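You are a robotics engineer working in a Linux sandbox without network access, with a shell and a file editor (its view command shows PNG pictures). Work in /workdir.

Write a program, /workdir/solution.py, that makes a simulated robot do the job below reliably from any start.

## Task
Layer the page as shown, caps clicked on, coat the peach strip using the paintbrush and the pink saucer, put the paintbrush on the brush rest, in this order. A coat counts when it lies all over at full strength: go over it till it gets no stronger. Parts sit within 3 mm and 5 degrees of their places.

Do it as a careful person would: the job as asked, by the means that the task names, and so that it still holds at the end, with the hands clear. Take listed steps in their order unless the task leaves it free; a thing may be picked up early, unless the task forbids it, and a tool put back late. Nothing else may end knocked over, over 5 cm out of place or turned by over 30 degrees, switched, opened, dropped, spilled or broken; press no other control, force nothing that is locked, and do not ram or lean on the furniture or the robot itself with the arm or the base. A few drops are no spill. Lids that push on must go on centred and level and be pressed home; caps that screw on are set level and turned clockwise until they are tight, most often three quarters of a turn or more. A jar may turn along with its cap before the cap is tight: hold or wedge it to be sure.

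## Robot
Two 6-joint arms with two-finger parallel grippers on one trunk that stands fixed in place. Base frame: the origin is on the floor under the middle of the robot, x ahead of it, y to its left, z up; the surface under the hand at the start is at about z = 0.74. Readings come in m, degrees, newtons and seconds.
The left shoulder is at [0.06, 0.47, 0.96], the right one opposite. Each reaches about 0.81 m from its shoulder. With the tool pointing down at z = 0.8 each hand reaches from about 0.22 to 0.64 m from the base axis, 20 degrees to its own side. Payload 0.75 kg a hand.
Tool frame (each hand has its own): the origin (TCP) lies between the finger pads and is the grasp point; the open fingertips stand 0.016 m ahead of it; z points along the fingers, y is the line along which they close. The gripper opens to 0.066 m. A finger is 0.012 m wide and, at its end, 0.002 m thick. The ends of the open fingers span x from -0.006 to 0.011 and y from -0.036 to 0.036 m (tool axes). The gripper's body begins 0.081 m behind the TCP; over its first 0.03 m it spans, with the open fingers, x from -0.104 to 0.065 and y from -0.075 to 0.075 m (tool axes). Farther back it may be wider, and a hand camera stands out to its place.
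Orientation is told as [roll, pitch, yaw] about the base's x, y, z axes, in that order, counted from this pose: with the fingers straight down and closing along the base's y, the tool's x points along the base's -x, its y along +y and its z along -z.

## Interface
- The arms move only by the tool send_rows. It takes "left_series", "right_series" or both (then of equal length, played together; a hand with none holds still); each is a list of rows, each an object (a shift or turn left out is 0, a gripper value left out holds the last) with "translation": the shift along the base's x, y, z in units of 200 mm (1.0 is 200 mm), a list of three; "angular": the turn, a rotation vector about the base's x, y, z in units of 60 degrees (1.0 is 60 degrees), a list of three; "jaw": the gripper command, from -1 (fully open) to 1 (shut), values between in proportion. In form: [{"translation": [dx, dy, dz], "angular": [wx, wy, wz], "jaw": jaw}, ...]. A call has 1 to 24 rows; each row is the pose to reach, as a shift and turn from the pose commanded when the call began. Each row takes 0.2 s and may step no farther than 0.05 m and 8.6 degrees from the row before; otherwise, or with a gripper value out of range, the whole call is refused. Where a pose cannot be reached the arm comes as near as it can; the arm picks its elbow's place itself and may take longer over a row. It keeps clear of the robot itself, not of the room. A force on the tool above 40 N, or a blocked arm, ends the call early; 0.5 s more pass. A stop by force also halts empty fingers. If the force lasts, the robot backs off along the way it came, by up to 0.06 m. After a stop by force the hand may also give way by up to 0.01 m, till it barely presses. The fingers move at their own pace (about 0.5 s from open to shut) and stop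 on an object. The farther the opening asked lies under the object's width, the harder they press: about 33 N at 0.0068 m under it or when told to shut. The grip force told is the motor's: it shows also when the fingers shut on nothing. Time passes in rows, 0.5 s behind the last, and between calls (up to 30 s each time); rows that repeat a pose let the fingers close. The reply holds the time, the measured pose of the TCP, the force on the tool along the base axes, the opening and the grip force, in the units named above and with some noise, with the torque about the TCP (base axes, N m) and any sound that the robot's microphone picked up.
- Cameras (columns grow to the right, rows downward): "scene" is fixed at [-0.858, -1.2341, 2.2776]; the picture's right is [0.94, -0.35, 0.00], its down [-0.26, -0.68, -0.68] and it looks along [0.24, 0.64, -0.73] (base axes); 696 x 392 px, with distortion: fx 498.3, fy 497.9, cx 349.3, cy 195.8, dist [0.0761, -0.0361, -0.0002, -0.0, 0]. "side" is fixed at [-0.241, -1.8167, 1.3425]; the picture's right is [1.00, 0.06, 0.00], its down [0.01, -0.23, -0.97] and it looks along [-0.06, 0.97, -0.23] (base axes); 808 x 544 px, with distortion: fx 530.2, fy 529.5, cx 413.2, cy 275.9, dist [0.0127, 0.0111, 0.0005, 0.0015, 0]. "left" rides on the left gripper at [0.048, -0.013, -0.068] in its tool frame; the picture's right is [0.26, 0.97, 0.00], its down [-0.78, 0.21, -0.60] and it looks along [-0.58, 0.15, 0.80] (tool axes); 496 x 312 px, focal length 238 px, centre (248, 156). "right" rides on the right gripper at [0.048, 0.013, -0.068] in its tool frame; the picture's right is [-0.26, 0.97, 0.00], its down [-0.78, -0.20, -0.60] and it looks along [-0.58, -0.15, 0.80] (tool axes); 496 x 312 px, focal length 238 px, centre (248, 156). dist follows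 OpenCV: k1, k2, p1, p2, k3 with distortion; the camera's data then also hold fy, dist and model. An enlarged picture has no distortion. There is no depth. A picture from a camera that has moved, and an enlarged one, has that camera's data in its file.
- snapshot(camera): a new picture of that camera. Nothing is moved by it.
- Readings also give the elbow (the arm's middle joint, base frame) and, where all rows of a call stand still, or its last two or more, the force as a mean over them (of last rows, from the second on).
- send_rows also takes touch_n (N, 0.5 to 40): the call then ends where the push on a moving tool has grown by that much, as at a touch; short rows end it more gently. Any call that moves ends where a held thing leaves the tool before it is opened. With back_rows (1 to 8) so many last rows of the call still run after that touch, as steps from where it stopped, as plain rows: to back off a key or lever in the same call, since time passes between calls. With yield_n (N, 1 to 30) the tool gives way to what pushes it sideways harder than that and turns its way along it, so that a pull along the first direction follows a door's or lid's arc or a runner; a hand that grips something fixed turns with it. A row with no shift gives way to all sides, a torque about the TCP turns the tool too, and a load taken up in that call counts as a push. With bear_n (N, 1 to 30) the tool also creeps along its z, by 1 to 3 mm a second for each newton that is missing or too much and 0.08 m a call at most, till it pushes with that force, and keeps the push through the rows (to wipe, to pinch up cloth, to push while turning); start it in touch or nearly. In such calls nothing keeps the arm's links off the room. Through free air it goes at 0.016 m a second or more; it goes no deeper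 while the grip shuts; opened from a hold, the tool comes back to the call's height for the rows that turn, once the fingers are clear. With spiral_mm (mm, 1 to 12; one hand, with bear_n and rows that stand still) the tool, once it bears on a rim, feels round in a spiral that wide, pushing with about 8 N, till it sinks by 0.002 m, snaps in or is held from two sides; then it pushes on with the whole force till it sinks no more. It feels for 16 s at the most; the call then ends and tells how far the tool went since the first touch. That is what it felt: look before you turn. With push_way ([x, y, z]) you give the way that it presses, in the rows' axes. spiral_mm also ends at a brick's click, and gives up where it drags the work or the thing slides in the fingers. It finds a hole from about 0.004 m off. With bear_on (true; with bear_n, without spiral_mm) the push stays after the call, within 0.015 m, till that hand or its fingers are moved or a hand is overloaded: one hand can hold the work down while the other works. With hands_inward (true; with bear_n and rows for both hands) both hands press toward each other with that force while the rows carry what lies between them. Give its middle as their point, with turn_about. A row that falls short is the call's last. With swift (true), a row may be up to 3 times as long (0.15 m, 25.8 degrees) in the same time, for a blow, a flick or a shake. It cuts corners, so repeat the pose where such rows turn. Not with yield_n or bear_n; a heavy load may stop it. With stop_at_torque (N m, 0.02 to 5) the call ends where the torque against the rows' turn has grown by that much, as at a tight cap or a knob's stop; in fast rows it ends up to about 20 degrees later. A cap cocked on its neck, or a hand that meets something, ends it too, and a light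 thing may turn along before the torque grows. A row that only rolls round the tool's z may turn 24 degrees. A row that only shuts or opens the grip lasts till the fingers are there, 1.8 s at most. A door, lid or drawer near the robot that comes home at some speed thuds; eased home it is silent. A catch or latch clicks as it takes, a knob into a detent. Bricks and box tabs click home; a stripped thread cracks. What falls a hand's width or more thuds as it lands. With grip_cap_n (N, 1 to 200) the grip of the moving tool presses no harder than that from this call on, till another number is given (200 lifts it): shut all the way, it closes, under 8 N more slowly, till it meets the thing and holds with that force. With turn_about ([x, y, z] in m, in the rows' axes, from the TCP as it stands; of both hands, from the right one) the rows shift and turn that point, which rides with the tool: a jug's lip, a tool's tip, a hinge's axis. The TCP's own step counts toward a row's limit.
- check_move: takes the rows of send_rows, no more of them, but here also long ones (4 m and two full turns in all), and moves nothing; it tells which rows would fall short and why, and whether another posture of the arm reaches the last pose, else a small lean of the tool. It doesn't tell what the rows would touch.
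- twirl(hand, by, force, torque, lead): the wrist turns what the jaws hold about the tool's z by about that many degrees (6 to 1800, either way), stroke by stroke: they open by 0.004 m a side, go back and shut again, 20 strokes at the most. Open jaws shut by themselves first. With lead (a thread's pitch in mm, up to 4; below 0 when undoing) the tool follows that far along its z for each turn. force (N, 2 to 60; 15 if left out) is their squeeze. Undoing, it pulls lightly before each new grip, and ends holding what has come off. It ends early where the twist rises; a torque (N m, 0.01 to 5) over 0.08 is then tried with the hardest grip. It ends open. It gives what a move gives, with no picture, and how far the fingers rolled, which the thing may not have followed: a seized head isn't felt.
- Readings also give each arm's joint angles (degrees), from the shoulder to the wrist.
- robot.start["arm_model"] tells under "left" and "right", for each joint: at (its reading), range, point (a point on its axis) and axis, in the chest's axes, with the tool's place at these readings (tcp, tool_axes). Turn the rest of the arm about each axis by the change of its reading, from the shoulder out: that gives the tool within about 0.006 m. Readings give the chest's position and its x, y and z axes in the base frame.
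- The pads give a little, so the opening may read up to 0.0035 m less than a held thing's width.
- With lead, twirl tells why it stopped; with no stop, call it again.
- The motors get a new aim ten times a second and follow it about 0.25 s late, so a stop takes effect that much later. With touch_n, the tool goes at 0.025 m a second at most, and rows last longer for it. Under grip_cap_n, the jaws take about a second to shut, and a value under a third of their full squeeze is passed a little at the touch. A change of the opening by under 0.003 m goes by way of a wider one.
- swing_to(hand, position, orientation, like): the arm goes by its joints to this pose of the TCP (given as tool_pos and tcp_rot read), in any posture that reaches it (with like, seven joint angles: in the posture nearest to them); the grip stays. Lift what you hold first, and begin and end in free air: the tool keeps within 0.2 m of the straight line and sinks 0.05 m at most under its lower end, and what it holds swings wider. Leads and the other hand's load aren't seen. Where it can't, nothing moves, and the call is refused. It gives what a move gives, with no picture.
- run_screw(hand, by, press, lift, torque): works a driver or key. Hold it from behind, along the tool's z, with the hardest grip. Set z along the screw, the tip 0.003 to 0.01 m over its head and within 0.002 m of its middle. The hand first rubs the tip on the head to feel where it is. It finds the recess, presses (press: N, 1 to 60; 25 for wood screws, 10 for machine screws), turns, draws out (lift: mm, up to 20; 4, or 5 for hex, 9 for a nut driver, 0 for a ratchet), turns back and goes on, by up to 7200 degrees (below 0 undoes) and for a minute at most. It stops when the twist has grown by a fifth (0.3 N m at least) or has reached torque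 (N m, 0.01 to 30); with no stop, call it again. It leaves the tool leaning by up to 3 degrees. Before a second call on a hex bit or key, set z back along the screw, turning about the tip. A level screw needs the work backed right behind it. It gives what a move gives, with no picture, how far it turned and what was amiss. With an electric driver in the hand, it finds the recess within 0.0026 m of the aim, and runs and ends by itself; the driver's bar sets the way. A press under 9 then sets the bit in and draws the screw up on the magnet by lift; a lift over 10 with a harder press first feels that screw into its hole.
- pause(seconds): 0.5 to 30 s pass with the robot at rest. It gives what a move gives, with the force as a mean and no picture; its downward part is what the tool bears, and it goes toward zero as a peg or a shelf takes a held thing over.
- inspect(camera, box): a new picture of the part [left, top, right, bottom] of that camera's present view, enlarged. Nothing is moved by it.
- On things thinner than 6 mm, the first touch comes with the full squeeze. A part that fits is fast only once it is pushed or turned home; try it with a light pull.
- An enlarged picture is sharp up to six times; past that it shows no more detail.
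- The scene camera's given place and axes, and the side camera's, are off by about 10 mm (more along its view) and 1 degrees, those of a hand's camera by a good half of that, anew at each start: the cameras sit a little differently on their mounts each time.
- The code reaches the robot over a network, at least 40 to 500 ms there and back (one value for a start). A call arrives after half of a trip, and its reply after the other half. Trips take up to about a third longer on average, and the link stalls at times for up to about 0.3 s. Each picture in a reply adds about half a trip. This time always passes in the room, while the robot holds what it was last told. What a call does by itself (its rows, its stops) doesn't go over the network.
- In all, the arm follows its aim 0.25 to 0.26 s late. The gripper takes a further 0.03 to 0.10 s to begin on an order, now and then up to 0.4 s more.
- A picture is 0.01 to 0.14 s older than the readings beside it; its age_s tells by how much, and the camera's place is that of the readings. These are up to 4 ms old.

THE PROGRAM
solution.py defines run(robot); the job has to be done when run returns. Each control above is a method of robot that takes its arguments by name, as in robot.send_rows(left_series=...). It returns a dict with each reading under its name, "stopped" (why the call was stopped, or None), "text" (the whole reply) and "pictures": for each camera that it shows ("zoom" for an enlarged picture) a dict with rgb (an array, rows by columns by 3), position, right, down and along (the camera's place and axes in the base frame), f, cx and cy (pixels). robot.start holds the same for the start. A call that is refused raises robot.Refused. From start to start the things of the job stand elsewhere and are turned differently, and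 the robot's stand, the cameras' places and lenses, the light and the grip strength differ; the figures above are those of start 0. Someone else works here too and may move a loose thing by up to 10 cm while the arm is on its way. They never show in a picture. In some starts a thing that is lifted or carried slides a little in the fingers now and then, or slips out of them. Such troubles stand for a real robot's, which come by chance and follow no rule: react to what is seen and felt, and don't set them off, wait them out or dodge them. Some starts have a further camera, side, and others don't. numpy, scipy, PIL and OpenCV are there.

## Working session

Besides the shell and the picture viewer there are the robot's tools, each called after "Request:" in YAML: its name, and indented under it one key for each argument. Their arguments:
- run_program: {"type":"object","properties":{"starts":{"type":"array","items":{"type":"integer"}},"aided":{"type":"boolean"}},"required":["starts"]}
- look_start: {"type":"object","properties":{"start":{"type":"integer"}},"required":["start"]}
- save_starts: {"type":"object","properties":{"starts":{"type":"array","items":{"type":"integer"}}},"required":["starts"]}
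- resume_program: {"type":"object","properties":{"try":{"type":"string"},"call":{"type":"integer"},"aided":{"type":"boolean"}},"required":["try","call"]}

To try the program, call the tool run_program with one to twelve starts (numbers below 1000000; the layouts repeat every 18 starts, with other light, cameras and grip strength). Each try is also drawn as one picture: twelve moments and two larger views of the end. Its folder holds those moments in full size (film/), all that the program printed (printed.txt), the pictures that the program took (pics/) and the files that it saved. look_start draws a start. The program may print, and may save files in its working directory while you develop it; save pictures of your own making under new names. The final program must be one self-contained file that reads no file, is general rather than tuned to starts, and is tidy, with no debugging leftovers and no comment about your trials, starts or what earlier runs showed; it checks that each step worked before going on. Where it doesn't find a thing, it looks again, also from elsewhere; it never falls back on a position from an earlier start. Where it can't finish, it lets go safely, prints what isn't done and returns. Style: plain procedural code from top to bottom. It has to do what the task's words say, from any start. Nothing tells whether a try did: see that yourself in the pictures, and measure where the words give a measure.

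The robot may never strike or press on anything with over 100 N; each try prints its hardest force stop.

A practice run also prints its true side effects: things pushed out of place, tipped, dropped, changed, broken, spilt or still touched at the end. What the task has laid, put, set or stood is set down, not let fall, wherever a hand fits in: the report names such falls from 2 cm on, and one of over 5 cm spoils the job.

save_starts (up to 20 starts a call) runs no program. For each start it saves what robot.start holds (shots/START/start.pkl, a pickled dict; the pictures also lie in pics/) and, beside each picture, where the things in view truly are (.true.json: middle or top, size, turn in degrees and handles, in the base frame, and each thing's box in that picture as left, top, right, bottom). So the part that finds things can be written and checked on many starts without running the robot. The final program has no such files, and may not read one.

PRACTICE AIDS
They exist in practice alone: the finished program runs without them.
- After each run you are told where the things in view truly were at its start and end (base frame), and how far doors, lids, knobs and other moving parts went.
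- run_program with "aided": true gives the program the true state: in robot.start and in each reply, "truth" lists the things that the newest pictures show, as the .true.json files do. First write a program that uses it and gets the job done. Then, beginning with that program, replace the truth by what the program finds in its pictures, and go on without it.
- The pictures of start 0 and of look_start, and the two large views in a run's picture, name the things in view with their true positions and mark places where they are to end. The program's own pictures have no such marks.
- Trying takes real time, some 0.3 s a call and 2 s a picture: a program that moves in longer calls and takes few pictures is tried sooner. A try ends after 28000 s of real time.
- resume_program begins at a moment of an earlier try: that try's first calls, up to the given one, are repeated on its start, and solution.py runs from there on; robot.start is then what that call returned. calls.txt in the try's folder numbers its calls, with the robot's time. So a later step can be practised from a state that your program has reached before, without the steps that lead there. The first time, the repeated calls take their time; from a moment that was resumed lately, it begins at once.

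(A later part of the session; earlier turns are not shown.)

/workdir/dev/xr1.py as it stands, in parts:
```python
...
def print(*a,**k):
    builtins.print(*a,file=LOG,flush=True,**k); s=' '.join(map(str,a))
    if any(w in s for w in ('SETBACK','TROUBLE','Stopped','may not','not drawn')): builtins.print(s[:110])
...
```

```bash
cd /workdir && cat src/50_* src/60_*
```

```text
# ---------------------------------------------------------------- finding things

def sight_line(view, pixel, heights, above):
    """Where the ray through this pixel first comes that near to the ground."""
    ray = view.eye[:3, :3] @ np.r_[(pixel - view.centre) / view.f, 1]
    points = view.eye[:3, 3] + np.arange(0.03, 0.6, 0.001)[:, None] * ray / norm(ray)
    low = np.flatnonzero(height_over(heights, points) < above)
    return points[low[0]] if len(low) else None


def floor(*without):
    """The height of what a thing may lie on."""
    return relief(*without, world.brush, world.saucer, *world.caps, *world.posts, *world.fixtures[1:])[0]


def on_table(place):
    return -0.28 < place[0] < 0.26 and -0.63 < place[1] < 0.6 and place[2] < 0.06


def brass_spots(view):
    """Places in this view where there may be a loose cap."""
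    heights, brass = floor(), brassiness(view.rgb)
    around = cv2.medianBlur((brass.clip(0, 1) * 255).astype(np.uint8), 41) / 255
    mask = cv2.morphologyEx(np.uint8((brass > 0.42) & (brass > around + 0.1) & ~view.fingers), cv2.MORPH_CLOSE, np.ones((5, 5)))
    _, _, stats, middles = cv2.connectedComponentsWithStats(mask)
    spots = []
    for (_, _, wide, high, area), middle in zip(stats[1:], middles[1:]):
        place = sight_line(view, middle, heights, 6.5 * MM)
        if place is not None and on_table(place) and min(norm(p.pose[:2, 3] - place[:2]) for p in world.posts) > 0.011:
            size = view.f * 0.014 / depth(view, place)
            if size > 8 and area > 0.15 * size ** 2 and max(wide, high) < 3 * size:
                spots.append(place)
    return spots


def face_shades(view, frame, height, radii):
    """The brightness of a cap's face on rings of these radii."""
    pixels = project(view, carry(frame, turned([(r, height) for r in radii])))
    return np.log(sample(view.rgb[..., 1], pixels) + 10).reshape(len(radii), -1)


def fit_cap(view, place):
    """The cap near that place, be it upright, lying or upside down; None if there is none."""
    grounds = np.unique(height_at(floor(), place + turned(((0, 0), (6, 0)), 8)))
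    ray = (place - view.eye[:3, 3]) / norm(place - view.eye[:3, 3])
    attitudes = [(np.eye(3), 6, 0.5), (ry(np.pi), 6, 0.5)] + [(rz(a * DEG) @ ry(np.pi / 2), 7, 15) for a in range(0, 360, 30)]
    best, best_score = None, -np.inf
    for ground, (rotation, height, turning) in product(grounds, attitudes):
        middle = place + ray * (ground + height * MM - place[2]) / ray[2]
        cap = body("cap", pose(middle, rotation), CAP, checked=True)
        fit = locate([view], cap, cap.pose, np.r_[4 * MM, 4 * MM, 0.7 * MM, DEG, DEG, turning * DEG], 13, pose(middle))
        cap.pose, cap.lost = fit.pose, not fit.seen
        facing = ray @ cap.pose[:3, 2]
        face = -6 if facing > 0 else 4.8
        rim = np.mean(np.ptp(face_shades(view, cap.pose, face, (6.1, 7, 7.9)), axis=0) > 0.08)
        flat = face_shades(view, cap.pose, face, (4.7, 5.4))
        inner = face_shades(view, cap.pose, face, (2.4, 3, 3.3, 3.6))
        hole = np.mean(flat.min(0) - inner.min(0) > 0.1 + 2 * np.ptp(flat, axis=0))
        score = fit.share + 0.15 * rim + np.clip(1.5 * facing, -0.5, 0.5) * (hole - 0.35) - 0.35 * np.clip(-1.5 * facing, 0, 0.5)
        if score > best_score and (rotation[2, 2] > -0.5 or hole > 0.5):
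            best, best_score = cap, score
    return None if best.lost else best


def likely_poses(views, kind, length, width, height, count):
    """Where a level bar of that size and kind stands out best in the views."""
    cell, half = 0.002, 340
    xs = ys = cell * np.arange(-half, half)
    rows = abs(xs) < 0.3
    total, weight = np.zeros((2, len(xs), len(ys)), np.float32)
    for view in views:
        top, shown = from_above(view, xs[rows], ys, height)
        near = shown / (((xs[rows, None] - view.eye[0, 3]) ** 2 + (ys - view.eye[1, 3]) ** 2 + 0.02) ** 3).astype(np.float32)
        top = top @ np.float32(CUES[kind])
        total[rows] += near * (abs(top - cv2.blur(top, (7, 7))) if kind == "black" else top)
        weight[rows] += near
    image = np.where(weight > 0, total / (weight + 1e-9), total.sum() / (weight.sum() + 1e-9)).astype(np.float32)
    long, wide, found = round(length / cell), round(width / cell), []
    for yaw in np.arange(0, np.pi, 4 * DEG) if length > width else [0]:
        to_board = cv2.getRotationMatrix2D((half, half), yaw / DEG, 1)
        level = cv2.warpAffine(image, to_board, image.shape, flags=cv2.WARP_INVERSE_MAP | cv2.INTER_LINEAR, borderMode=cv2.BORDER_REPLICATE)
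        sides, ends = cv2.blur(level, (3, long)), cv2.blur(level, (wide, 3))
        sides = np.maximum(np.roll(sides, wide // 2 + 4, 1), np.roll(sides, -(wide // 2) - 4, 1))
        ends = np.maximum(np.roll(ends, long // 2 + 4, 0), np.roll(ends, -(long // 2) - 4, 0))
        score = cv2.blur(level, (wide, long)) - 0.8 * sides - 0.2 * ends
        for _ in range(count):
            _, best, _, (column, row) = cv2.minMaxLoc(score)
            cv2.circle(score, (column, row), 15, -np.inf, -1)
            found.append((best, pose(rz(yaw) @ [xs[row], ys[column], height], rz(yaw))))
    poses = []
    for _, frame in sorted(found, key=lambda pair: -pair[0]):
        if on_table(frame[:3, 3]) and all(norm(frame[:3, 3] - other[:3, 3]) > 0.03 for other in poses):
            poses.append(frame)
    return poses[:count]


def lay_flat(brush):
    """A brush that is seen about flat on level ground, its rest or the supports, lies exactly so."""
    axis = np.linspace([-0.09, 0, 0], [0.09, 0, 0], 7)
    grounds = height_at(floor(), carry(brush.pose, axis))
    heights = [(grounds[0] + 6.8 * MM, 1.2 * DEG)] * int(np.ptp(grounds) < MM) + [(seat[2, 3], 0) for seat in (ON_REST, ON_SUPPORTS) if lies_on(brush, seat)]
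    for height, slope in heights:
        flat = brush_pose([*brush.pose[:2, 3], height], bearing(brush.pose[:, 0]), slope)
        if norm(carry(flat, axis) - carry(brush.pose, axis)).max() < 0.007:
            brush.pose = flat


def lies_on(brush, seat):
    supports = np.array([[-0.046, 0, 0], [0.044, 0, 0]])
    return (abs(carry(brush.pose, supports) - carry(seat, supports)) < [0.025, 0.008, 0.007]).all()


def hue_shares(views, strip, frame):
    """How much of a strip's face at that pose has the right hue in these views, piece by piece along it."""
    shares, (low, high) = [], STRIP_WARMTH[strip.kind]
    for x in np.linspace(-0.086, 0.086, 8):
        piece = carry(frame, block((0.024, STRIP_WIDTH[strip.kind] - 0.008, 0), 0.004) + [x, 0, LAYER])
        hues = np.concatenate([warmth(view, piece) - view.arm.white for view in views])
        shares += [np.mean((hues > low) & (hues < high))] if len(hues) else []
    return np.array(shares or [0])


def low_edge(strip, frame):
    """The middle of the strip's lower long edge, in its own frame."""
    return pose([0, -np.sign(frame[2, 1]) * STRIP_WIDTH[strip.kind] / 2, 0])


def edge_gap(strip, frame, heights):
    """How high the lower edge of a strip at that pose is over the ground there or close by."""
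    lines = [np.linspace([-0.1, y, 0], [0.1, y, 0], 11) for y in (-4 * MM, 0, 4 * MM)]
    edge = frame @ low_edge(strip, frame)
    return min((np.median(edge[2, 3] + edge[2, 0] * line[:, 0] - height_at(heights, carry(edge, line))) for line in lines), key=abs)


def fit_aslant(strip, views, frame, heights):
    """Fit a strip that leans on something, with its lower edge on the ground."""
    frame = shifted(frame, -edge_gap(strip, frame, heights) * UP)
    pivot = pose((frame @ low_edge(strip, frame))[:3, 3], rz(bearing(frame[:, 0])))
    return locate(views, strip, frame, np.r_[4 * MM, 4 * MM, 0.2 * MM, 12 * DEG, DEG, 2 * DEG], 9, pivot)


def strip_fits(strip, views):
    """Fits of a strip to the views: where it stands out, where it was, and on posts or supports, flat or on edge."""
    frames = [frame for height in (0.016, 0.034)
              for frame in likely_poses(views, strip.kind, STRIP_LENGTH, STRIP_WIDTH[strip.kind], height, 5)]
    frames = [pose(frame[:3, 3] - LAYER * UP, rz(wrap(bearing(frame[:, 0]), np.pi))) for frame in frames]
    frames += [pose([0, y, PAGE_TOP + 2 * LAYER]) for y in (-POST_Y, 0, POST_Y)] + [pose([0, y, PAGE_TOP]) for _, y in SUPPLY]
    fits, heights, doubt = [], floor(strip), np.r_[8 * MM, 6 * MM, 8 * MM, 10 * DEG, 4 * DEG, 4 * DEG]
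    for frame, roll in product(frames + [strip.pose], (0, -20, 20, -35, 35)):
        if hue_shares(views, strip, frame).mean() > 0.6:
            fit = locate(views, strip, frame @ pose(rotation=rx(roll * DEG)), doubt, 13)
            fit = locate(views, strip, fit.pose, doubt / 2, 6)
            if tilt(fit.pose) > ASLANT:
                fit = fit_aslant(strip, views, fit.pose, heights)
            fit.count *= (hue_shares(views, strip, fit.pose).min() - 0.35) / (0.1 + norm((fit.pose - strip.pose)[:2, 3])) / (2 + tilt(fit.pose))
            fits += [fit] * int(edge_gap(strip, fit.pose, heights) > -0.005)
    return fits


def find(thing, views):
    """Seek a strip, the brush or the saucer all over these views."""
    if thing is world.brush:
        doubt = np.r_[12 * MM, 5 * MM, 8 * MM, 5 * DEG, 8 * DEG, 4 * DEG]
        fits = [locate(views, thing, frame @ pose(rotation=rz(way)), doubt, 13)
                for frame in likely_poses(views, "handle", 0.19, 0.012, 0.024, 3) for way in (0, np.pi)]
    elif thing is world.saucer:
        doubt = np.r_[8 * MM, 8 * MM, 5 * MM, 8 * DEG, 8 * DEG, 0.1 * DEG]
        fits = [locate(views, thing, shifted(frame, -4 * MM * UP), doubt, 13)
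                for frame in likely_poses(views, "paint", 0.056, 0.056, 0.018, 1)]
    else:
        fits = strip_fits(thing, views)
    twins = [other for other in things() if other.kind == thing.kind and other is not thing]
    fits = [fit for fit in fits if fit.seen and fit.count > 0 and all(norm(twin.pose[:2, 3] - fit.pose[:2, 3]) > 0.025 for twin in twins)]
    if fits:
        thing.pose, thing.lost = max(fits, key=lambda fit: fit.count).pose, False
        if thing is world.brush:
            lay_flat(thing)
    return bool(fits)


def nearer_arm(place):
    return min(world.left, world.right, key=lambda arm: norm(place[:2] - arm.shoulder[:2]))


def look_at(arm, place, distance, way=0):
    """A picture from that far off, as steep as can be, with the hand turned by about way degrees.

    An empty hand looks between its fingers, a full one past them.
    """
    ray = arm.mount[:3, :3] @ [0.5, -0.4, 1] if arm.held else np.array([0, 0, 0.016]) - arm.mount[:3, 3]
    aim = pose(-arm.mount[:3, 3] - distance * ray / norm(ray))
    arm.jaw = arm.jaw if arm.held else WIDEST
    heights, points, outward = relief(arm.held)[-1], laden_hand(arm), bearing(place - arm.shoulder)
    for yaw, pitch in sorted(product(range(-150, 151, 30), range(-25, 40, 10)), key=lambda pair: abs(pair[0] - way) / 5 + pair[1]):
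        tool = hand_pose(place, outward + yaw * DEG, pitch * DEG) @ aim
        if slack(arm, tool) > 0 and height_over(heights, carry(tool, points)).min() > 0.01:
            break
    else:
        tool = within_reach(arm, hand_pose(place + distance * UP, outward))
    make_way(arm)
    travel(arm, tool)
    view = look(arm)
    sight(view)
    return view


def look_around(place):
    return [look_at(nearer_arm(place), place + [0, by, 0], 0.27, way) for by, way in ((0, 0), (0.08, 60), (-0.08, -60))]


def seek(thing):
    """Find a lost thing again: around its last place, or else anywhere on the table."""
    if thing.lost and not find(thing, look_around(thing.pose[:3, 3])):
        if not any(find(thing, tour(arm)) for arm in (world.right, world.left)):
            raise Trouble("the %s isn't to be found" % NAMES[thing.kind])


def loose_caps():
    return [cap for cap in world.caps if all(post.cap is not cap for post in world.posts)]


def note_caps(views):
    """Note where the views show brass that isn't accounted for, the most often seen first."""
    spots = np.array([spot for view in views for spot in brass_spots(view)])
    for near in sorted((spots[norm(spots - spot) < 0.012] for spot in spots), key=len, reverse=True):
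        place = np.median(near, axis=0)
        if all(norm(cap.pose[:2, 3] - place[:2]) > 0.013 for cap in world.caps):
            world.caps.append(body("cap", pose(place), CAP, checked=False))


def check_cap(cap):
    """Look closely at what seems to be a cap. It is put right or struck off."""
    place = cap.pose[:3, 3]
    arm, found = nearer_arm(place), None
    spots = [spot for spot in brass_spots(look_at(arm, place, 0.16)) if norm(spot - place) < 0.02]
    world.caps.remove(cap)
    if spots:
        place = min(spots, key=lambda spot: norm(spot - place))
        found = fit_cap(look(arm, place), place)
    if found and all(norm(other.pose[:3, 3] - found.pose[:3, 3]) > 0.008 for other in world.caps if other.checked):
        world.caps.append(found)


# ---------------------------------------------------------------- picking and placing

def grasp(point, yaw, pitch, lowest):
    """The tool's pose with the pads' middle line through point and the fingertips' lowest corner at that height."""
    tool = hand_pose(point, yaw, pitch) @ pose([-PAD_MIDDLE, 0, 0])
    return tool @ pose([0, 0, (carry(tool, FINGER_TIP)[:, 2].min() - lowest) / np.cos(pitch)])


def ease(arm, tool, points, heights):
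    """How easily the hand, given by these points, comes down to that pose: up to 2; minus infinity if it can't.

    A pose like one at which something has failed counts less.
    """
    spare = slack(arm, tool)
    if spare > 0:
        spare = min(spare, slack(arm, shifted(tool, HOVER * UP)))
    free = room(heights, carry(tool, points)) if spare > 0 else -1
    if free < 0:
        return -np.inf
    failures = sum(abs((failed - tool)[:3] * [1, 1, 1, 15]).max() < 0.2 for failed in world.failures)
    return 0.8 * np.sqrt(min(spare / (15 * DEG), 1)) + 1.2 * np.sqrt(min(free / (6 * MM), 1)) - 0.6 * failures


def best(plans):
    return max((plan for plan in plans if plan and plan.score > -np.inf), key=lambda plan: plan.score, default=None)


def see_before_gripping(arm, thing):
    """Find the thing under the hand. Returns how it lies off the pose it was thought to have.

    A strip that is seen edge on is left at the pose that the views from above gave.
    """
    view, place = look(arm), thing.pose[:3, 3]
    sight(view)
    if thing.kind == "cap":
        turning = 8 if abs(thing.pose[2, 2]) < 0.5 else 0.1
        fit = locate([look(arm, place)], thing, thing.pose, np.r_[3 * MM, 3 * MM, 0.15 * MM, 0.1 * DEG, 0.1 * DEG, turning * DEG], 20, pose(place))
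    elif thing.kind in STRIP_WIDTH and tilt(thing.pose) > ASLANT:
        eye = carry(inverse(thing.pose), view.eye[:3, 3])
        if eye[2] < 0.4 * norm(eye):
            return np.eye(4)
        fit = fit_aslant(thing, [view], thing.pose, floor(thing))
    else:
        doubt = np.r_[3 * MM, 3 * MM, 0.4 * MM, DEG, 0.3 * DEG, 1.5 * DEG] if thing is world.brush else spread(3, 1.5)
        fit = locate([view], thing, thing.pose, doubt, 9)
    if not fit.seen:
        thing.lost = True
        raise Setback("the %s has moved" % NAMES[thing.kind])
    return fit.pose @ inverse(thing.pose)


def reach_down(plan, points):
    """Look at plan.thing once more, and bring these points of the hand to just over their places. Returns the tool's goal."""
    arm, thing = plan.arm, plan.thing
    make_way(arm)
    arm.jaw = max(plan.width, 0.038)
    travel(arm, shifted(plan.tool, HOVER * UP))
    world.failures.append(plan.tool)
    moved = see_before_gripping(arm, thing)
    thing.pose, tool = moved @ thing.pose, moved @ plan.tool
    if norm(tool[:3, 3] - plan.tool[:3, 3]) > 8 * MM:
        raise Setback("the %s has moved" % NAMES[thing.kind])
    arm.jaw = plan.width
    move(arm, shifted(tool, 0.012 * UP), step=0.01)
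    if settle(arm, shifted(tool, 0.012 * UP), 2 * MM, points) > 6 * MM:
        raise Setback("the hand doesn't get to the " + NAMES[thing.kind])
    return tool


def take(plan):
    """Pick up plan.thing with plan.arm at plan.tool, coming with the fingers plan.width apart."""
    arm, thing = plan.arm, plan.thing
    tool = reach_down(plan, FINGER_TIP)
    move(arm, tool, step=0.005)
    settle(arm, tool, MM, FINGER_TIP, 3)
    if push(arm) > TOUCH:
        ease_off(arm)
    set_jaw(arm, 0, 10 if thing.kind in STRIP_WIDTH else 200)
    if abs(opening(arm) + 0.002 - WIDTH[thing.kind]) > 0.005:
        thing.lost = True
        let_go(arm, plan.width)
        raise Setback("the fingers missed the " + NAMES[thing.kind])
    world.failures.pop()
    arm.held, arm.grip = thing, inverse(thing.pose) @ tool @ pose(difference(tool, where(arm))[:3] * [1, 0, 1])
    arm.source = Record(pose=thing.pose, tool=tool, width=plan.width, grip=arm.grip)


def fit_grip(arm, view, grips, pivot, doubt):
    """Find how the held thing sits in the fingers: near one of these grips, but for a slip about the pivot (tool's frame)."""
    thing, tool, fits = arm.held, where(arm), []
    for grip, (more, reach) in product(grips, ((0.5, 9), (1, 20), (2, 30))):
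        fit = locate([view], thing, tool @ inverse(grip), doubt * more, reach, tool @ pivot)
        fit.score = fit.count - 1.5 * norm(difference(tool @ pivot, fit.moved @ tool @ pivot) / doubt) ** 2
        fit.score -= abs(grip - grips[0])[0, 3] / MM
        fits.append(fit)
    fit = best(fit for fit in fits if fit.seen)
    if not fit:
        raise Setback("the %s sits badly in the fingers" % NAMES[thing.kind])
    thing.pose, arm.grip = fit.pose, inverse(fit.pose) @ tool


def see_held(arm, slides=(0,)):
    """Look at a strip or a cap in the fingers, allowing for these slides along its x. Returns the view."""
    view = look(arm)
    sight(view)
    if arm.held.kind == "cap":
        view = look(arm, arm.held.pose[:3, 3] - 0.015 * UP)
    fit_grip(arm, view, [shifted(arm.grip, [by, 0, 0]) for by in slides], pose(), np.array([3 * MM, 0.6 * MM, 3 * MM, DEG, 4 * DEG, DEG]))
    return view


def let_go(arm, width):
    """Open the fingers to that width and draw them up and clear, along their pads."""
    if arm.held:
        arm.held.pose, arm.held = where(arm) @ inverse(arm.grip), None
    set_jaw(arm, width)
    across = where(arm)[:3, 1]
    move(arm, within_reach(arm, shifted(where(arm), HOVER * (UP - across[2] * across))), step=0.012)


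def set_down(arm, tool, width):
    """Carry what is held till the tool is at that pose, and let go of it."""
    travel(arm, shifted(tool, 0.012 * UP))
    settle(arm, shifted(tool, 0.012 * UP), 2 * MM)
    move(arm, tool, step=0.004)
    let_go(arm, width)


def put_back(arm):
    """Set what is held down where it came from; the brush goes on its rest if it can."""
    thing = arm.held
    if thing:
        frames = (ON_REST, arm.source.pose) if thing is world.brush else ()
        laying = next(filter(None, (plan_laying(frame, arm.grip, relief(thing)) for frame in frames)), None)
        set_down(arm, laying.tool if laying else shifted(arm.source.tool, 2 * MM * UP), arm.source.width)
        thing.lost = True


def keep_trying(step, *arguments):
    """Do the step; after a setback, empty the hands and begin it again."""
    for attempt in range(8):
        try:
            for arm in (world.left, world.right) if attempt else ():
                put_back(arm)
            return step(*arguments)
        except Setback as setback:
            reason = str(setback)
    raise Trouble(reason)
```

```bash
cd /workdir && cat src/70_* src/80_* src/85_*
```

```text
# ---------------------------------------------------------------- the strips

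HOLES = np.array([[-POST_X, 0, 0], [POST_X, 0, 0]])
DRAWN_OUT = -0.054


def lies_at(strip, frame):
    """Whether the strip has both holes where they are at that pose; on posts they can't be off by just a little."""
    gaps = abs(carry(strip.pose, HOLES) - carry(frame, HOLES))
    return (gaps < [0.006, 0.004, 0.004]).all() and tilt(strip.pose) < 15 * DEG


def on_journal(strip):
    return abs(strip.pose[1, 3]) < 0.11


def plan_strip(strip, source, seat):
    """The best way to take the strip from the source pose to the seat, or None."""
    width = min(WIDEST, STRIP_WIDTH[strip.kind] + 0.014)
    heights, points, plans = relief(strip), hand_points(width), []
    for arm, x, pitch, deep in product((world.left, world.right), (-0.073, -0.03, 0.0, 0.04), range(0, 51, 10), (1, 0)):
        lowest = -(1.2 + 4.8 * np.sin(pitch * DEG)) * MM if deep else 0.7 * MM
        grip, drop = grasp([x, 0, LAYER / 2], 0, pitch * DEG, lowest), 1.2 * MM - min(lowest, -0.8 * MM)
        score = ease(arm, source @ grip, points, heights) + ease(arm, shifted(seat @ grip, drop * UP), points, heights)
        score += 2 * deep - abs(pitch - 10) / (40 if deep else 15) - 16 * x - norm(source[:2, 3] - seat[:2, 3])
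        plans.append(Record(score=score, arm=arm, thing=strip, tool=source @ grip, grip=grip, width=width, seat=seat, drop=drop))
    return best(plans)


def move_strip(plan):
    """Take a strip and lower it to its seat, its holes over the posts."""
    arm, strip, seat = plan.arm, plan.thing, plan.seat
    take(plan)
    tops = [post.pose[2, 3] + POST_FREE for post in world.posts if abs(post.pose[1, 3] - seat[1, 3]) < 0.01]
    for attempt in range(4):
        travel(arm, shifted(seat @ arm.grip, (0.05 - seat[2, 3]) * UP))
        see_held(arm, (0, -7 * MM, 7 * MM) if attempt else (0,))
        holes = carry(inverse(arm.grip), HOLES)
        settle(arm, shifted(seat @ arm.grip, (max(tops, default=0.03) + 0.003 - seat[2, 3]) * UP), points=holes)
        move(arm, shifted(seat @ arm.grip, plan.drop * UP), step=0.004)
        if carry(where(arm), holes)[:, 2].max() < seat[2, 3] + plan.drop + 0.004:
            break
        move(arm, shifted(where(arm), 0.02 * UP), step=0.01)
    else:
        raise Setback("the %s doesn't go over its posts" % NAMES[strip.kind])
    let_go(arm, min(WIDEST, STRIP_WIDTH[strip.kind] + 0.010))
    strip.lost, view = True, look(arm)
    sight(view)
    fit = locate([view], strip, seat, spread(3, 1.5), 9)
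    strip.pose = fit.pose
    if not (fit.seen and lies_at(strip, seat)):
        raise Setback("the %s doesn't lie in its place" % NAMES[strip.kind])
    strip.lost = False


def stops_for(strip):
    """Where a strip may wait on its way: on supports that are wide enough or, if narrow, beside the posts on a blue strip."""
    stops = [pose([0, y, PAGE_TOP]) for kind, y in SUPPLY if STRIP_WIDTH[kind] > STRIP_WIDTH[strip.kind] - 0.003]
    stops += [pose([-0.035, y, PAGE_TOP + LAYER]) for y in (-0.063, 0.063) if strip.kind == "black"]
    heights = relief(strip)[0]
    return [stop for stop in stops if (height_over(heights, carry(stop, strip.points)) > -MM).all()]


def plan_righting(strip):
    """A way to take a strip that lies aslant as if it lay flatter, and to let it down on supports; None if there is none."""
    roll, edge = np.arcsin(strip.pose[2, 1]), low_edge(strip, strip.pose)
    stops = [stop for stop in stops_for(strip) if stop[2, 3] == PAGE_TOP]
    for less, lift in product((10 * DEG, 16 * DEG, 22 * DEG), (0, 2 * MM, 4 * MM)):
        source = shifted(strip.pose @ edge @ pose(rotation=rx(-np.clip(roll, -less, less))) @ inverse(edge), lift * UP)
        plan = best(plan_strip(strip, source, stop) for stop in stops)
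        if plan:
            plan.tool = shifted(plan.tool, -lift * UP)
            return plan


def draw_out(strip):
    """Hook a corner of the shut fingertips into the strip's near hole, and draw its end out from between its neighbours."""
    hole, heights, points, plans = carry(strip.pose, HOLES[0] + MM * UP), relief(strip), hand_points(0), []
    way = (DRAWN_OUT - strip.pose[0, 3]) * strip.pose[:3, 0] * [1, 1, 0]
    for arm, yaw, pitch in product((world.left, world.right), range(-90, 91, 30), (40, 32, 25)):
        tool = hand_pose(hole, yaw * DEG, pitch * DEG) @ pose(-FINGER_TIP[2])
        score = sum(ease(arm, shifted(tool, share * way), points, heights) for share in (0, 0.5, 1)) + abs(yaw) / 60 + pitch / 20
        plans.append(Record(score=score, arm=arm, thing=strip, tool=tool, width=0))
    plan = best(plans)
    if plan:
        tool = reach_down(plan, FINGER_TIP[2:3])
        move(plan.arm, shifted(tool, -1.5 * MM * UP), shifted(tool, way - 1.5 * MM * UP), step=0.004)
        let_go(plan.arm, 0)


def free_strip(strip):
    """Deal with a strip that can't be taken to its place as it lies."""
    plan, low = plan_righting(strip), (strip.pose @ low_edge(strip, strip.pose))[2, 3] < BOARD_TOP + 0.006
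    if strip.pose[0, 3] > DRAWN_OUT + 0.012 and (low or not plan):
        draw_out(strip)
    elif plan:
        take(plan)
        set_down(plan.arm, shifted(plan.seat @ plan.grip, plan.drop * UP), plan.width)
    strip.lost = True


def lay_layer(level):
    """Lay the strips of one layer. A place that no one arm can serve comes first; its strip goes by way of a stop."""
    kind, places = LAYERS[level]
    strips = [strip for strip in world.strips if strip.kind == kind]
    seats = [pose([0, y, PAGE_TOP + level * LAYER]) for y in places]
    for _ in range(10):
        for strip in world.strips:
            seek(strip)
        for strip in strips:
            strip.pose = next((seat for seat in seats if lies_at(strip, seat)), strip.pose)
        empty = [seat for seat in seats if not any(lies_at(strip, seat) for strip in strips)]
        if not empty:
            return
        loose = [strip for strip in strips if not any(lies_at(strip, seat) for seat in seats)]
        loose = list(filter(on_journal, loose)) or loose
        plans = [best(plan_strip(strip, strip.pose, seat) for strip in loose) for seat in empty]
        unserved = [seat for seat, plan in zip(empty, plans) if not plan and not on_journal(loose[0])]
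        relays = [plan_strip(strip, strip.pose, stop) for strip, seat in product(loose, unserved)
                  for stop in stops_for(strip) if plan_strip(strip, stop, seat)]
        plan = best(relays) or best(plans)
        if plan:
            move_strip(plan)
        else:
            free_strip(max(loose, key=lambda strip: tilt(strip.pose)))
    raise Trouble("the %s can't be brought to its place" % NAMES[kind])


# ---------------------------------------------------------------- the caps

CAP_PITCHES = (0, 10, 20, 27, 34, 40, 45, -15, -30)
CAP_OPENINGS, CAP_RELEASE = (0.03, 0.023), 0.021


def cap_grasp(middle, yaw, pitch, above):
    """The tool's pose on an upright cap, with the fingertips that far above its bottom."""
    return grasp(middle + (above / 2 + 0.5 * MM) * UP, yaw, pitch * DEG, middle[2] - 6 * MM + above)


def turn_to_cap(arm, middle, pitch, above, widths, heights):
    """The best heading and opening of the hand at an upright cap."""
    plans = []
    for width, yaw in product(widths, range(-150, 151, 15)):
        tool = cap_grasp(middle, bearing(middle - arm.shoulder) + yaw * DEG, pitch, above)
        score = ease(arm, tool, hand_points(width), heights) - abs(yaw) / 400 + 50 * (width - widths[0])
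        plans.append(Record(score=score, arm=arm, tool=tool, width=width, pitch=pitch, above=above))
    return best(plans)


def ways_to_seat(post):
    """How the arms could hold a cap on this post, the best way first."""
    heights, middle = relief(post), post.pose[:3, 3] + 6 * MM * UP
    ways = [turn_to_cap(arm, middle, pitch, above, [CAP_RELEASE], heights)
            for arm, pitch, above in product((world.right, world.left), CAP_PITCHES[:-2], (3.5 * MM, 5 * MM))]
    for way in filter(None, ways):
        way.score -= (way.pitch / 40) ** 2 + 150 * way.above
    return sorted(filter(None, ways), key=lambda way: -way.score)


def plan_seating(cap, ways):
    """The best way to take this cap straight to its post, or None."""
    heights, plans = relief(cap), []
    for way in ways if tilt(cap.pose) < 20 * DEG else ():
        plan = turn_to_cap(way.arm, cap.pose[:3, 3], way.pitch, way.above, CAP_OPENINGS, heights)
        if plan:
            plan.score, plan.thing, plan.way = plan.score + way.score, cap, way
            plans.append(plan)
    return best(plans)


def free_spots(heights, arms, count=8):
    """Places on the bare board with room for a cap and the fingers, as near to these arms as can be."""
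    ring = turned(((0, 0), (12, 0)), 8)
    spots = [np.array([x, y, BOARD_TOP]) for x, y in product(np.arange(-0.13, 0.131, 0.02), np.arange(-0.4, 0.401, 0.02))]
    spots = [spot for spot in spots if (abs(height_at(heights[::len(ROOMS) - 1], spot + ring) - BOARD_TOP) < MM).all()]
    return sorted(spots, key=lambda spot: max(abs(norm(spot[:2] - arm.shoulder[:2]) - 0.45) for arm in arms))[:count]


def takes_for_standing(arm, cap, heights):
    """Ways to grip a cap, each with the hand's pitch at which it is then set down nearer to upright.

    Where something stands in the way, the fingers take it a little to one side, or less deep.
    """
    middle, axis, takes = cap.pose[:3, 3], cap.pose[:3, 2], []
    if axis[2] > 0.5:
        for pitch, above, aside in product(CAP_PITCHES, (3 * MM, 5.5 * MM), turned(((0, 0), (2.5, 0)), 4)[3:]):
            plan = turn_to_cap(arm, middle + aside, pitch, above, CAP_OPENINGS, heights)
            if plan:
                plan.score -= 120 * (above - 3 * MM + norm(aside))
                takes.append((plan, pitch))
        return takes
    lying = axis[2] > -0.5
    yaws = bearing(axis) + np.arange(4) * np.pi / 2 if lying else np.arange(0, 360, 20) * DEG
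    asides = np.outer([0, 2, 4, -2], axis) * MM if lying else turned(((0, 0), (2.5, 0)), 4)[3:]
    for yaw, pitch, width, aside, above in product(yaws, (-42, -34, -25, -15, 0, 20, 30, 40, 48), CAP_OPENINGS, asides, (0, 2 * MM)):
        tool = grasp(middle + aside, yaw, pitch * DEG, middle[2] - 5 * MM + above)
        score = ease(arm, tool, hand_points(width), heights) + 50 * (width - CAP_OPENINGS[0]) - 120 * norm(aside) - 250 * above
        plan = Record(score=score, tool=tool, width=width, pitch=pitch)
        way = round(-axis @ rz(yaw)[:, 0]) if lying else np.sign(pitch)
        takes += [(plan, pitch - way * by) for by in (0, 65, 75, 85) if -42 <= pitch - way * by <= 48 and score > -np.inf]
    return takes


def plan_standing(cap, seater):
    """The best way to turn a cap toward upright, or to bring it where that arm can get at it; None if there is none."""
    heights, plans = relief(cap), []
    for arm in (world.right, world.left):
        takes = takes_for_standing(arm, cap, heights)
        takes = sorted(takes, key=lambda take: take[0].score + abs(take[0].pitch - take[1]) / 25, reverse=True)[:12]
        for spot, (plan, pitch), yaw in product(free_spots(heights, (arm, seater)), takes, range(-120, 121, 30)):
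            tool = hand_pose(spot, bearing(spot - arm.shoulder) + yaw * DEG, pitch * DEG)
            held = tool @ inverse(plan.tool) @ cap.pose
            lowest = min(carry(held, CAP)[:, 2].min(), carry(tool, FINGER_TIP)[:, 2].min())
            tool = shifted(tool, np.r_[spot[:2] - held[:2, 3], BOARD_TOP + 1.5 * MM - lowest])
            score = plan.score + ease(arm, tool, hand_points(CAP_OPENINGS[-1]), heights) - abs(yaw) / 400 - (pitch / 60) ** 2
            score += abs(plan.pitch - pitch) / 25 - 8 * max(norm(spot[:2] - seater.shoulder[:2]), 0.5)
            plans.append(Record(score=score, arm=arm, thing=cap, tool=plan.tool, width=plan.width, goal=tool))
    return best(plans)


def aim_cap(arm, seat, post):
    """The tool's pose with the held cap in its seat, from one picture of both the cap and the post.

    A picture tells little of how far off the cap is, so along the line of sight the place where it was gripped counts more.
    """
    gripped = (where(arm) @ inverse(arm.source.grip))[:3, 3]
    view = see_held(arm)
    ray, gap = arm.held.pose[:3, 3] - view.eye[:3, 3], gripped - arm.held.pose[:3, 3]
    arm.grip = inverse(shifted(arm.held.pose, 0.7 * ray * (ray[:2] @ gap[:2]) / (ray[:2] @ ray[:2]))) @ where(arm)
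    fit = locate([view], post, post.pose, np.r_[MM, MM, 0.5 * MM, np.full(3, 0.1 * DEG)], 13)
    return shifted(seat @ arm.grip, (fit.pose - post.pose)[:3, 3] * (fit.share > 0.5))


def clicked():
    return [sound for sound in world.sounds if sound in ("snap", "pop")][-1:] == ["snap"]


def seat_cap(plan, post):
    """Take a cap and press it on the post. Once it is down it isn't lifted again, for it may hold without a click."""
    arm, cap = plan.arm, plan.thing
    take(plan)
    seat = pose(post.pose[:3, 3] + 6 * MM * UP, plan.way.tool[:3, :3] @ arm.grip[:3, :3].T)
    for _ in range(3):
        travel(arm, within_reach(arm, shifted(seat @ arm.grip, 0.022 * UP)))
        goal = aim_cap(arm, seat, post)
        if slack(arm, goal) < -DEG or height_over(relief(cap, post)[0], carry(goal, hand_points(opening(arm)))).min() < 0:
            break
        if settle(arm, shifted(goal, 0.011 * UP), points=carry(inverse(arm.grip), [-6 * MM * UP])) > 2.5 * MM:
            continue
        world.sounds = []
        move(arm, shifted(goal, 0.004 * UP), step=0.003)
        press(arm, goal, 12)
        down = where(arm)[2, 3] < goal[2, 3] + 0.004
        ease_off(arm)
        if down or clicked():
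            let_go(arm, CAP_RELEASE)
            cap.pose, cap.lost = seat, not clicked()
            if cap.lost:
                raise Setback("a cap doesn't click on its post")
            post.cap = cap
            return
        move(arm, shifted(where(arm), 0.015 * UP), step=0.005)
    world.failures.append(plan.way.tool)
    raise Setback("a cap doesn't go on its post")


def bears_cap(view, post):
    inside = fill(np.zeros(view.fingers.shape, np.uint8), view, carry(shifted(post.pose, 6 * MM * UP), CAP)) & ~view.fingers > 0
    return np.sum(brassiness(view.rgb)[inside] > 0.35) > 0.35 * inside.sum()


def press_home(post, way):
    """Press on a cap that has been left on its post with the tips of the shut fingers, harder each time, till it clicks."""
    arm, corners = way.arm, carry(way.tool, FINGER_TIP[::2])
    goal = shifted(way.tool, post.pose[:3, 3] + 0.012 * UP - corners[corners[:, 2] < corners[:, 2].min() + MM].mean(0))
    arm.jaw, world.sounds = 0, []
    for force in (14, 20, 26):
        travel(arm, shifted(goal, 0.022 * UP))
        sight(look(arm))
        settle(arm, shifted(goal, 0.012 * UP), points=FINGER_TIP)
        move(arm, shifted(goal, 0.005 * UP), step=0.003)
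        press(arm, goal, force)
        let_go(arm, 0)
        if clicked():
            return
    print("A cap is on its post and has been pressed, but without a click.")


def stock_caps():
    """Look closely at all that may be a cap, and search the table if that leaves none."""
    for cap in loose_caps():
        if cap.lost:
            world.caps.remove(cap)
            note_caps(look_around(cap.pose[:3, 3]))
    for arm in (None, world.right, world.left, world.right):
        if arm:
            note_caps(tour(arm))
        for cap in loose_caps():
            if not cap.checked:
                check_cap(cap)
        if loose_caps():
            return
    raise Trouble("no more caps are to be found")


def cap_post(post):
    """Put a cap on this post. Where no upright cap is in easy reach, one is first stood up or brought nearer."""
    ways = ways_to_seat(post)
    if not ways:
        raise Trouble("a post is out of reach")
    for cap in loose_caps():
        if cap.lost and norm(cap.pose[:2, 3] - post.pose[:2, 3]) < 0.02 and bears_cap(look_at(ways[0].arm, post.pose[:3, 3], 0.14), post):
            press_home(post, ways[0])
            cap.pose, cap.lost, post.cap = shifted(post.pose, 6 * MM * UP), False, cap
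            return
    for margin in (0.5, 0.5, 0.5, 0.9, 0.9, 3, 3):
        stock_caps()
        caps = sorted(loose_caps(), key=lambda cap: tilt(cap.pose) + norm(cap.pose[:2, 3] - ways[0].arm.shoulder[:2]))
        plan = best(plan_seating(cap, [way for way in ways if way.score > ways[0].score - margin][:10]) for cap in caps)
        if plan:
            return seat_cap(plan, post)
        plan = next(filter(None, (plan_standing(cap, ways[0].arm) for cap in caps)), None)
        if plan:
            take(plan)
            set_down(plan.arm, plan.goal, CAP_OPENINGS[-1])
            plan.thing.checked = False
    raise Trouble("the caps that are left can't be gripped")


# ---------------------------------------------------------------- the brush

BRUSH_OPENING, BRUSH_RELEASE = 0.03, 0.022
SHALLOW, DEEP = (6 * MM, 4.5 * MM), (8.5 * MM, 7.5 * MM)


def brush_pose(place, yaw, slope=0.0):
    return pose(place, rz(yaw) @ ry(slope))


def level_brush(frame):
    return brush_pose(frame[:3, 3], bearing(frame[:, 0]), -np.arcsin(frame[2, 0]))


def rolled(grip, degrees):
    """The grip, rolled about the handle."""
    return pose(rotation=rx(degrees * DEG)) @ grip


def centred(grip, roll):
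    """The grip with the handle midway between the pads and along them, rolled by that many degrees."""
    handle = inverse(grip)
    return rolled(inverse(pose(handle[:3, 3] * [1, 0, 1], ry(np.arctan2(-handle[2, 0], handle[0, 0])))), roll)


def roll_of(grip):
    return np.arctan2(grip[2, 1], abs(grip[1, 1])) * np.sign(grip[1, 1]) / DEG


def pitch_of(grip):
    return np.arcsin(grip[0, 2])


def brush_grips(xs, pitches, depths, ways=(1,)):
    """Poses of the tool in the brush's frame; pitches are counted toward the bristles, from across the handle."""
    return [Record(tool=grasp(np.array([x, 0, 0]), (way < 0) * np.pi, way * pitch * DEG, -below), x=x, pitch=pitch, score=100 * below)
            for x, pitch, below, way in product(xs, pitches, depths, ways)]


def rate_grips(frame, grips, heights):
    """Plans to take a brush that lies at that pose, one for each of these grips that can be had."""
    plans, points = [], hand_points(BRUSH_OPENING)
    for grip in grips:
        tool = level_brush(frame) @ grip.tool
        score = grip.score + ease(world.right, tool, points, heights)
        plans.append(Record(score=score, arm=world.right, thing=world.brush, tool=tool, width=BRUSH_OPENING, grip=grip))
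    return sorted((plan for plan in plans if plan.score > -np.inf), key=lambda plan: -plan.score)


def plan_laying(frame, grip, heights):
    """The best pose of the tool to lay the brush there, so nearly flat that it settles flat; None if there is none."""
    plans, points = [], hand_points(BRUSH_RELEASE)
    for askew, drop in product((0, 0.3, 0.6), (1, 2.5, 4, 7)):
        tool = shifted(frame @ rolled(grip, -askew * roll_of(grip)), drop * MM * UP)
        plans.append(Record(score=ease(world.right, tool, points, heights) - askew - drop / 5, tool=tool))
    return best(plans)


def lay_brush(frame):
    arm = world.right
    plan = plan_laying(frame, arm.grip, relief(world.brush))
    if not plan:
        raise Setback("the paintbrush has shifted in the fingers")
    set_down(arm, plan.tool, BRUSH_RELEASE)
    see_brush()


def see_brush():
    """Find the brush anew from above. It may have rolled onto another side of its handle."""
    brush, doubt = world.brush, np.r_[4 * MM, 3 * MM, MM, 5 * DEG, 2 * DEG, 3 * DEG]
    view = look_at(world.right, brush.pose[:3, 3], 0.22)
    fits = [locate([view], brush, level_brush(brush.pose) @ pose(rotation=rx(roll * DEG)), doubt, 9) for roll in (0, 55, -55)]
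    fit = max(fits, key=lambda fit: fit.count - 10 * tilt(fit.pose))
    brush.pose, brush.lost = fit.pose, not fit.seen
    if tilt(brush.pose) < 30 * DEG:
        lay_flat(brush)
    seek(brush)


def carrying_grips(heights):
    """Grips with which the brush can be taken from level ground and laid across the empty supports of a strip."""
    grips = brush_grips((0.015, 0, -0.015, -0.076), (15, 30, 45), SHALLOW)
    for grip in grips:
        layings = [plan_laying(ON_SUPPORTS, rolled(grip.tool, roll), heights) for roll in (-30, 30)]
        grip.score += min(laying.score if laying else -3 for laying in layings) - 12 * abs(grip.x - 0.005)
    return [grip for grip in grips if plan_laying(ON_SUPPORTS, grip.tool, heights)]


def clear_places(heights):
    """Poses in which the brush would lie flat, with a score for how far it is from all else."""
    bare = [cv2.distanceTransform(np.uint8(abs(heights[0] - ground) < MM), cv2.DIST_L2, 3) * CELL for ground in (BOARD_TOP, 0)]
    places = []
    for x, y, yaw in product(np.arange(-0.08, 0.101, 0.02), np.arange(-0.54, -0.19, 0.015), range(-45, 106, 15)):
        for ground, clearances in zip((BOARD_TOP, 0), bare):
            frame = brush_pose([x, y, ground + 6.5 * MM], yaw * DEG)
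            ends = carry(frame, np.linspace([-0.096, 0, 0], BRUSH_TIP, 12))
            clearance = height_at(clearances, ends).min()
            if clearance > 0.014 and abs(ends[:, 0]).max() < 0.17 and ends[:, 1].min() > -0.56:
                places.append((min(clearance, 0.04) * 60, frame))
    return sorted(places, key=lambda pair: -pair[0])


def move_brush_aside():
    """Lay the brush flat on a clear spot."""
    brush, arm = world.brush, world.right
    seek(brush)
    grips = brush_grips((0.015, 0, 0.03, -0.02, 0.045, -0.04), (0, 15, -15, 30, -30), (7.5 * MM, *SHALLOW), (1, -1))
    for grip in grips:
        grip.score -= 15 * abs(grip.x - 0.015) + abs(grip.pitch) / 40 + 0.4 * grip.score
    heights, points, plans = relief(brush), hand_points(BRUSH_OPENING), []
    takes = rate_grips(brush.pose, grips, heights)[:10]
    later_grips = sorted(carrying_grips(relief(brush, *world.strips, *world.caps)), key=lambda grip: -grip.score)[:6]
    for clear, frame in clear_places(heights)[:80]:
        for later, plan in product(rate_grips(frame, later_grips, heights)[:1], takes):
            goal = frame @ plan.grip.tool
            goal = shifted(goal, max(1.5 * MM, frame[2, 3] - 5.5 * MM - carry(goal, FINGER_TIP)[:, 2].min()) * UP)
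            plans.append(Record(score=plan.score + clear + later.score + ease(arm, goal, points, heights), take=plan, goal=goal))
    plan = best(plans)
    if not plan:
        raise Trouble("the paintbrush can't be gripped")
    take(plan.take)
    set_down(arm, plan.goal, BRUSH_OPENING)
    see_brush()
```

```bash
cd /workdir && python3 - <<'E'
import pickle
T=pickle.load(open('dev/truth18.pkl','rb'))
print(type(T), list(T)[:3] if isinstance(T,dict) else len(T))
k=list(T)[0] if isinstance(T,dict) else 0
print(str(T[k])[:2500])
E
ls shots | head -40; ls view | head -50; ls runs/094_start122 | head; ls runs/094_start122/pics | head -5; du -sh runs; df -h /workdir | tail -1
```

```text
<class 'dict'> [0, 1, 2]
([{'name': 'blue strip', 'centre': [0.44, 0.275, 0.763], 'size': [0.056, 0.2, 0.004], 'yaw': -90.0, 'tilt': 0, 'foot_top_z': [0.761, 0.765], 'box': [568, 263, 624, 274], 'p': array([0.   , 0.225, 0.023])}, {'name': 'blue strip', 'centre': [0.44, -0.1, 0.763], 'size': [0.056, 0.2, 0.004], 'yaw': -90.0, 'tilt': 0, 'foot_top_z': [0.761, 0.765], 'box': [582, 308, 654, 323], 'p': array([ 0.   , -0.15 ,  0.023])}, {'name': 'black strip', 'centre': [0.44, 0.355, 0.763], 'size': [0.036, 0.2, 0.004], 'yaw': -90.0, 'tilt': 0, 'foot_top_z': [0.761, 0.765], 'box': [565, 257, 620, 265], 'p': array([0.   , 0.305, 0.023])}, {'name': 'black strip', 'centre': [0.44, 0.425, 0.763], 'size': [0.036, 0.2, 0.004], 'yaw': -90.0, 'tilt': 0, 'foot_top_z': [0.761, 0.765], 'box': [564, 251, 615, 258], 'p': array([0.   , 0.375, 0.023])}, {'name': 'peach strip', 'centre': [0.44, 0.188, 0.763], 'size': [0.058, 0.2, 0.004], 'yaw': -90.0, 'tilt': 0, 'foot_top_z': [0.761, 0.765], 'box': [570, 272, 630, 283], 'p': array([0.   , 0.138, 0.023])}, {'name': 'post cap', 'centre': [0.461, -0.264, 0.755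], 'size': [0.014, 0.014, 0.012], 'yaw': 53.0, 'tilt': 0, 'foot_top_z': [0.749, 0.761], 'box': [634, 344, 640, 350], 'p': array([ 0.021, -0.314,  0.015])}, {'name': 'post cap', 'centre': [0.576, -0.062, 0.755], 'size': [0.014, 0.014, 0.012], 'yaw': -141.0, 'tilt': 0, 'foot_top_z': [0.749, 0.761], 'box': [657, 313, 663, 318], 'p': array([ 0.136, -0.112,  0.015])}, {'name': 'post cap', 'centre': [0.569, -0.196, 0.755], 'size': [0.014, 0.014, 0.012], 'yaw': -89.0, 'tilt': 0, 'foot_top_z': [0.749, 0.761], 'p': array([ 0.129, -0.246,  0.015])}, {'name': 'post cap', 'centre': [0.49, -0.226, 0.755], 'size': [0.014, 0.014, 0.012], 'yaw': -106.0, 'tilt': 0, 'foot_top_z': [0.749, 0.761], 'box': [641, 338, 648, 344], 'p': array([ 0.05 , -0.276,  0.015])}, {'name': 'post cap', 'centre': [0.407, -0.405, 0.746], 'size': [0.014, 0.014, 0.012], 'yaw': 103.0, 'tilt': 0, 'foot_top_z': [0.74, 0.752], 'box': [624, 375, 631, 383], 'p': array([-0.033, -0.455,  0.006])}, {'name': 'paintbrush', 'centre': [0.514, -0.192, 0.769], 'size': [0.192, 0.021, 0.013], 'yaw': 171.0, 'tilt': 3, 'foot_top_z': [0.757, 0.78], 'box': [615, 322, 690, 341], 'p': array([ 0.074, -0.242,  0.029])}, {'name': 'pink saucer', 'centre': [0.496, -0.38, 0.753], 'size': [0.08, 0.08, 0.013], 'yaw': 12.0, 'tilt': 14, 'foot_top_z': [0.736, 0.771], 'box': [646, 362, 683, 387], 'p': array([ 0.056, -0.43 ,  0.013])}, {'name': 'brush rest', 'top': [0.415, -
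0
1
10
1000
101
11
12
13
14
15
16
17
18
19
2
20
21
22
26
3
36
4
5
54321
6
7
8
9
a.png
b.png
m_l0.png
m_l1.png
m_r0.png
m_r1.png
calls.txt
ckpt109.pkl
ckpt122.pkl
ckpt172.pkl
ckpt191.pkl
ckpt239.pkl
ckpt256.pkl
ckpt288.pkl
ckpt325.pkl
ckpt329.pkl
000_left.json
000_left.png
000_right.json
000_right.png
000_scene.json
8.4G	runs
/dev/vda        252G   11G   72G  13% /
```

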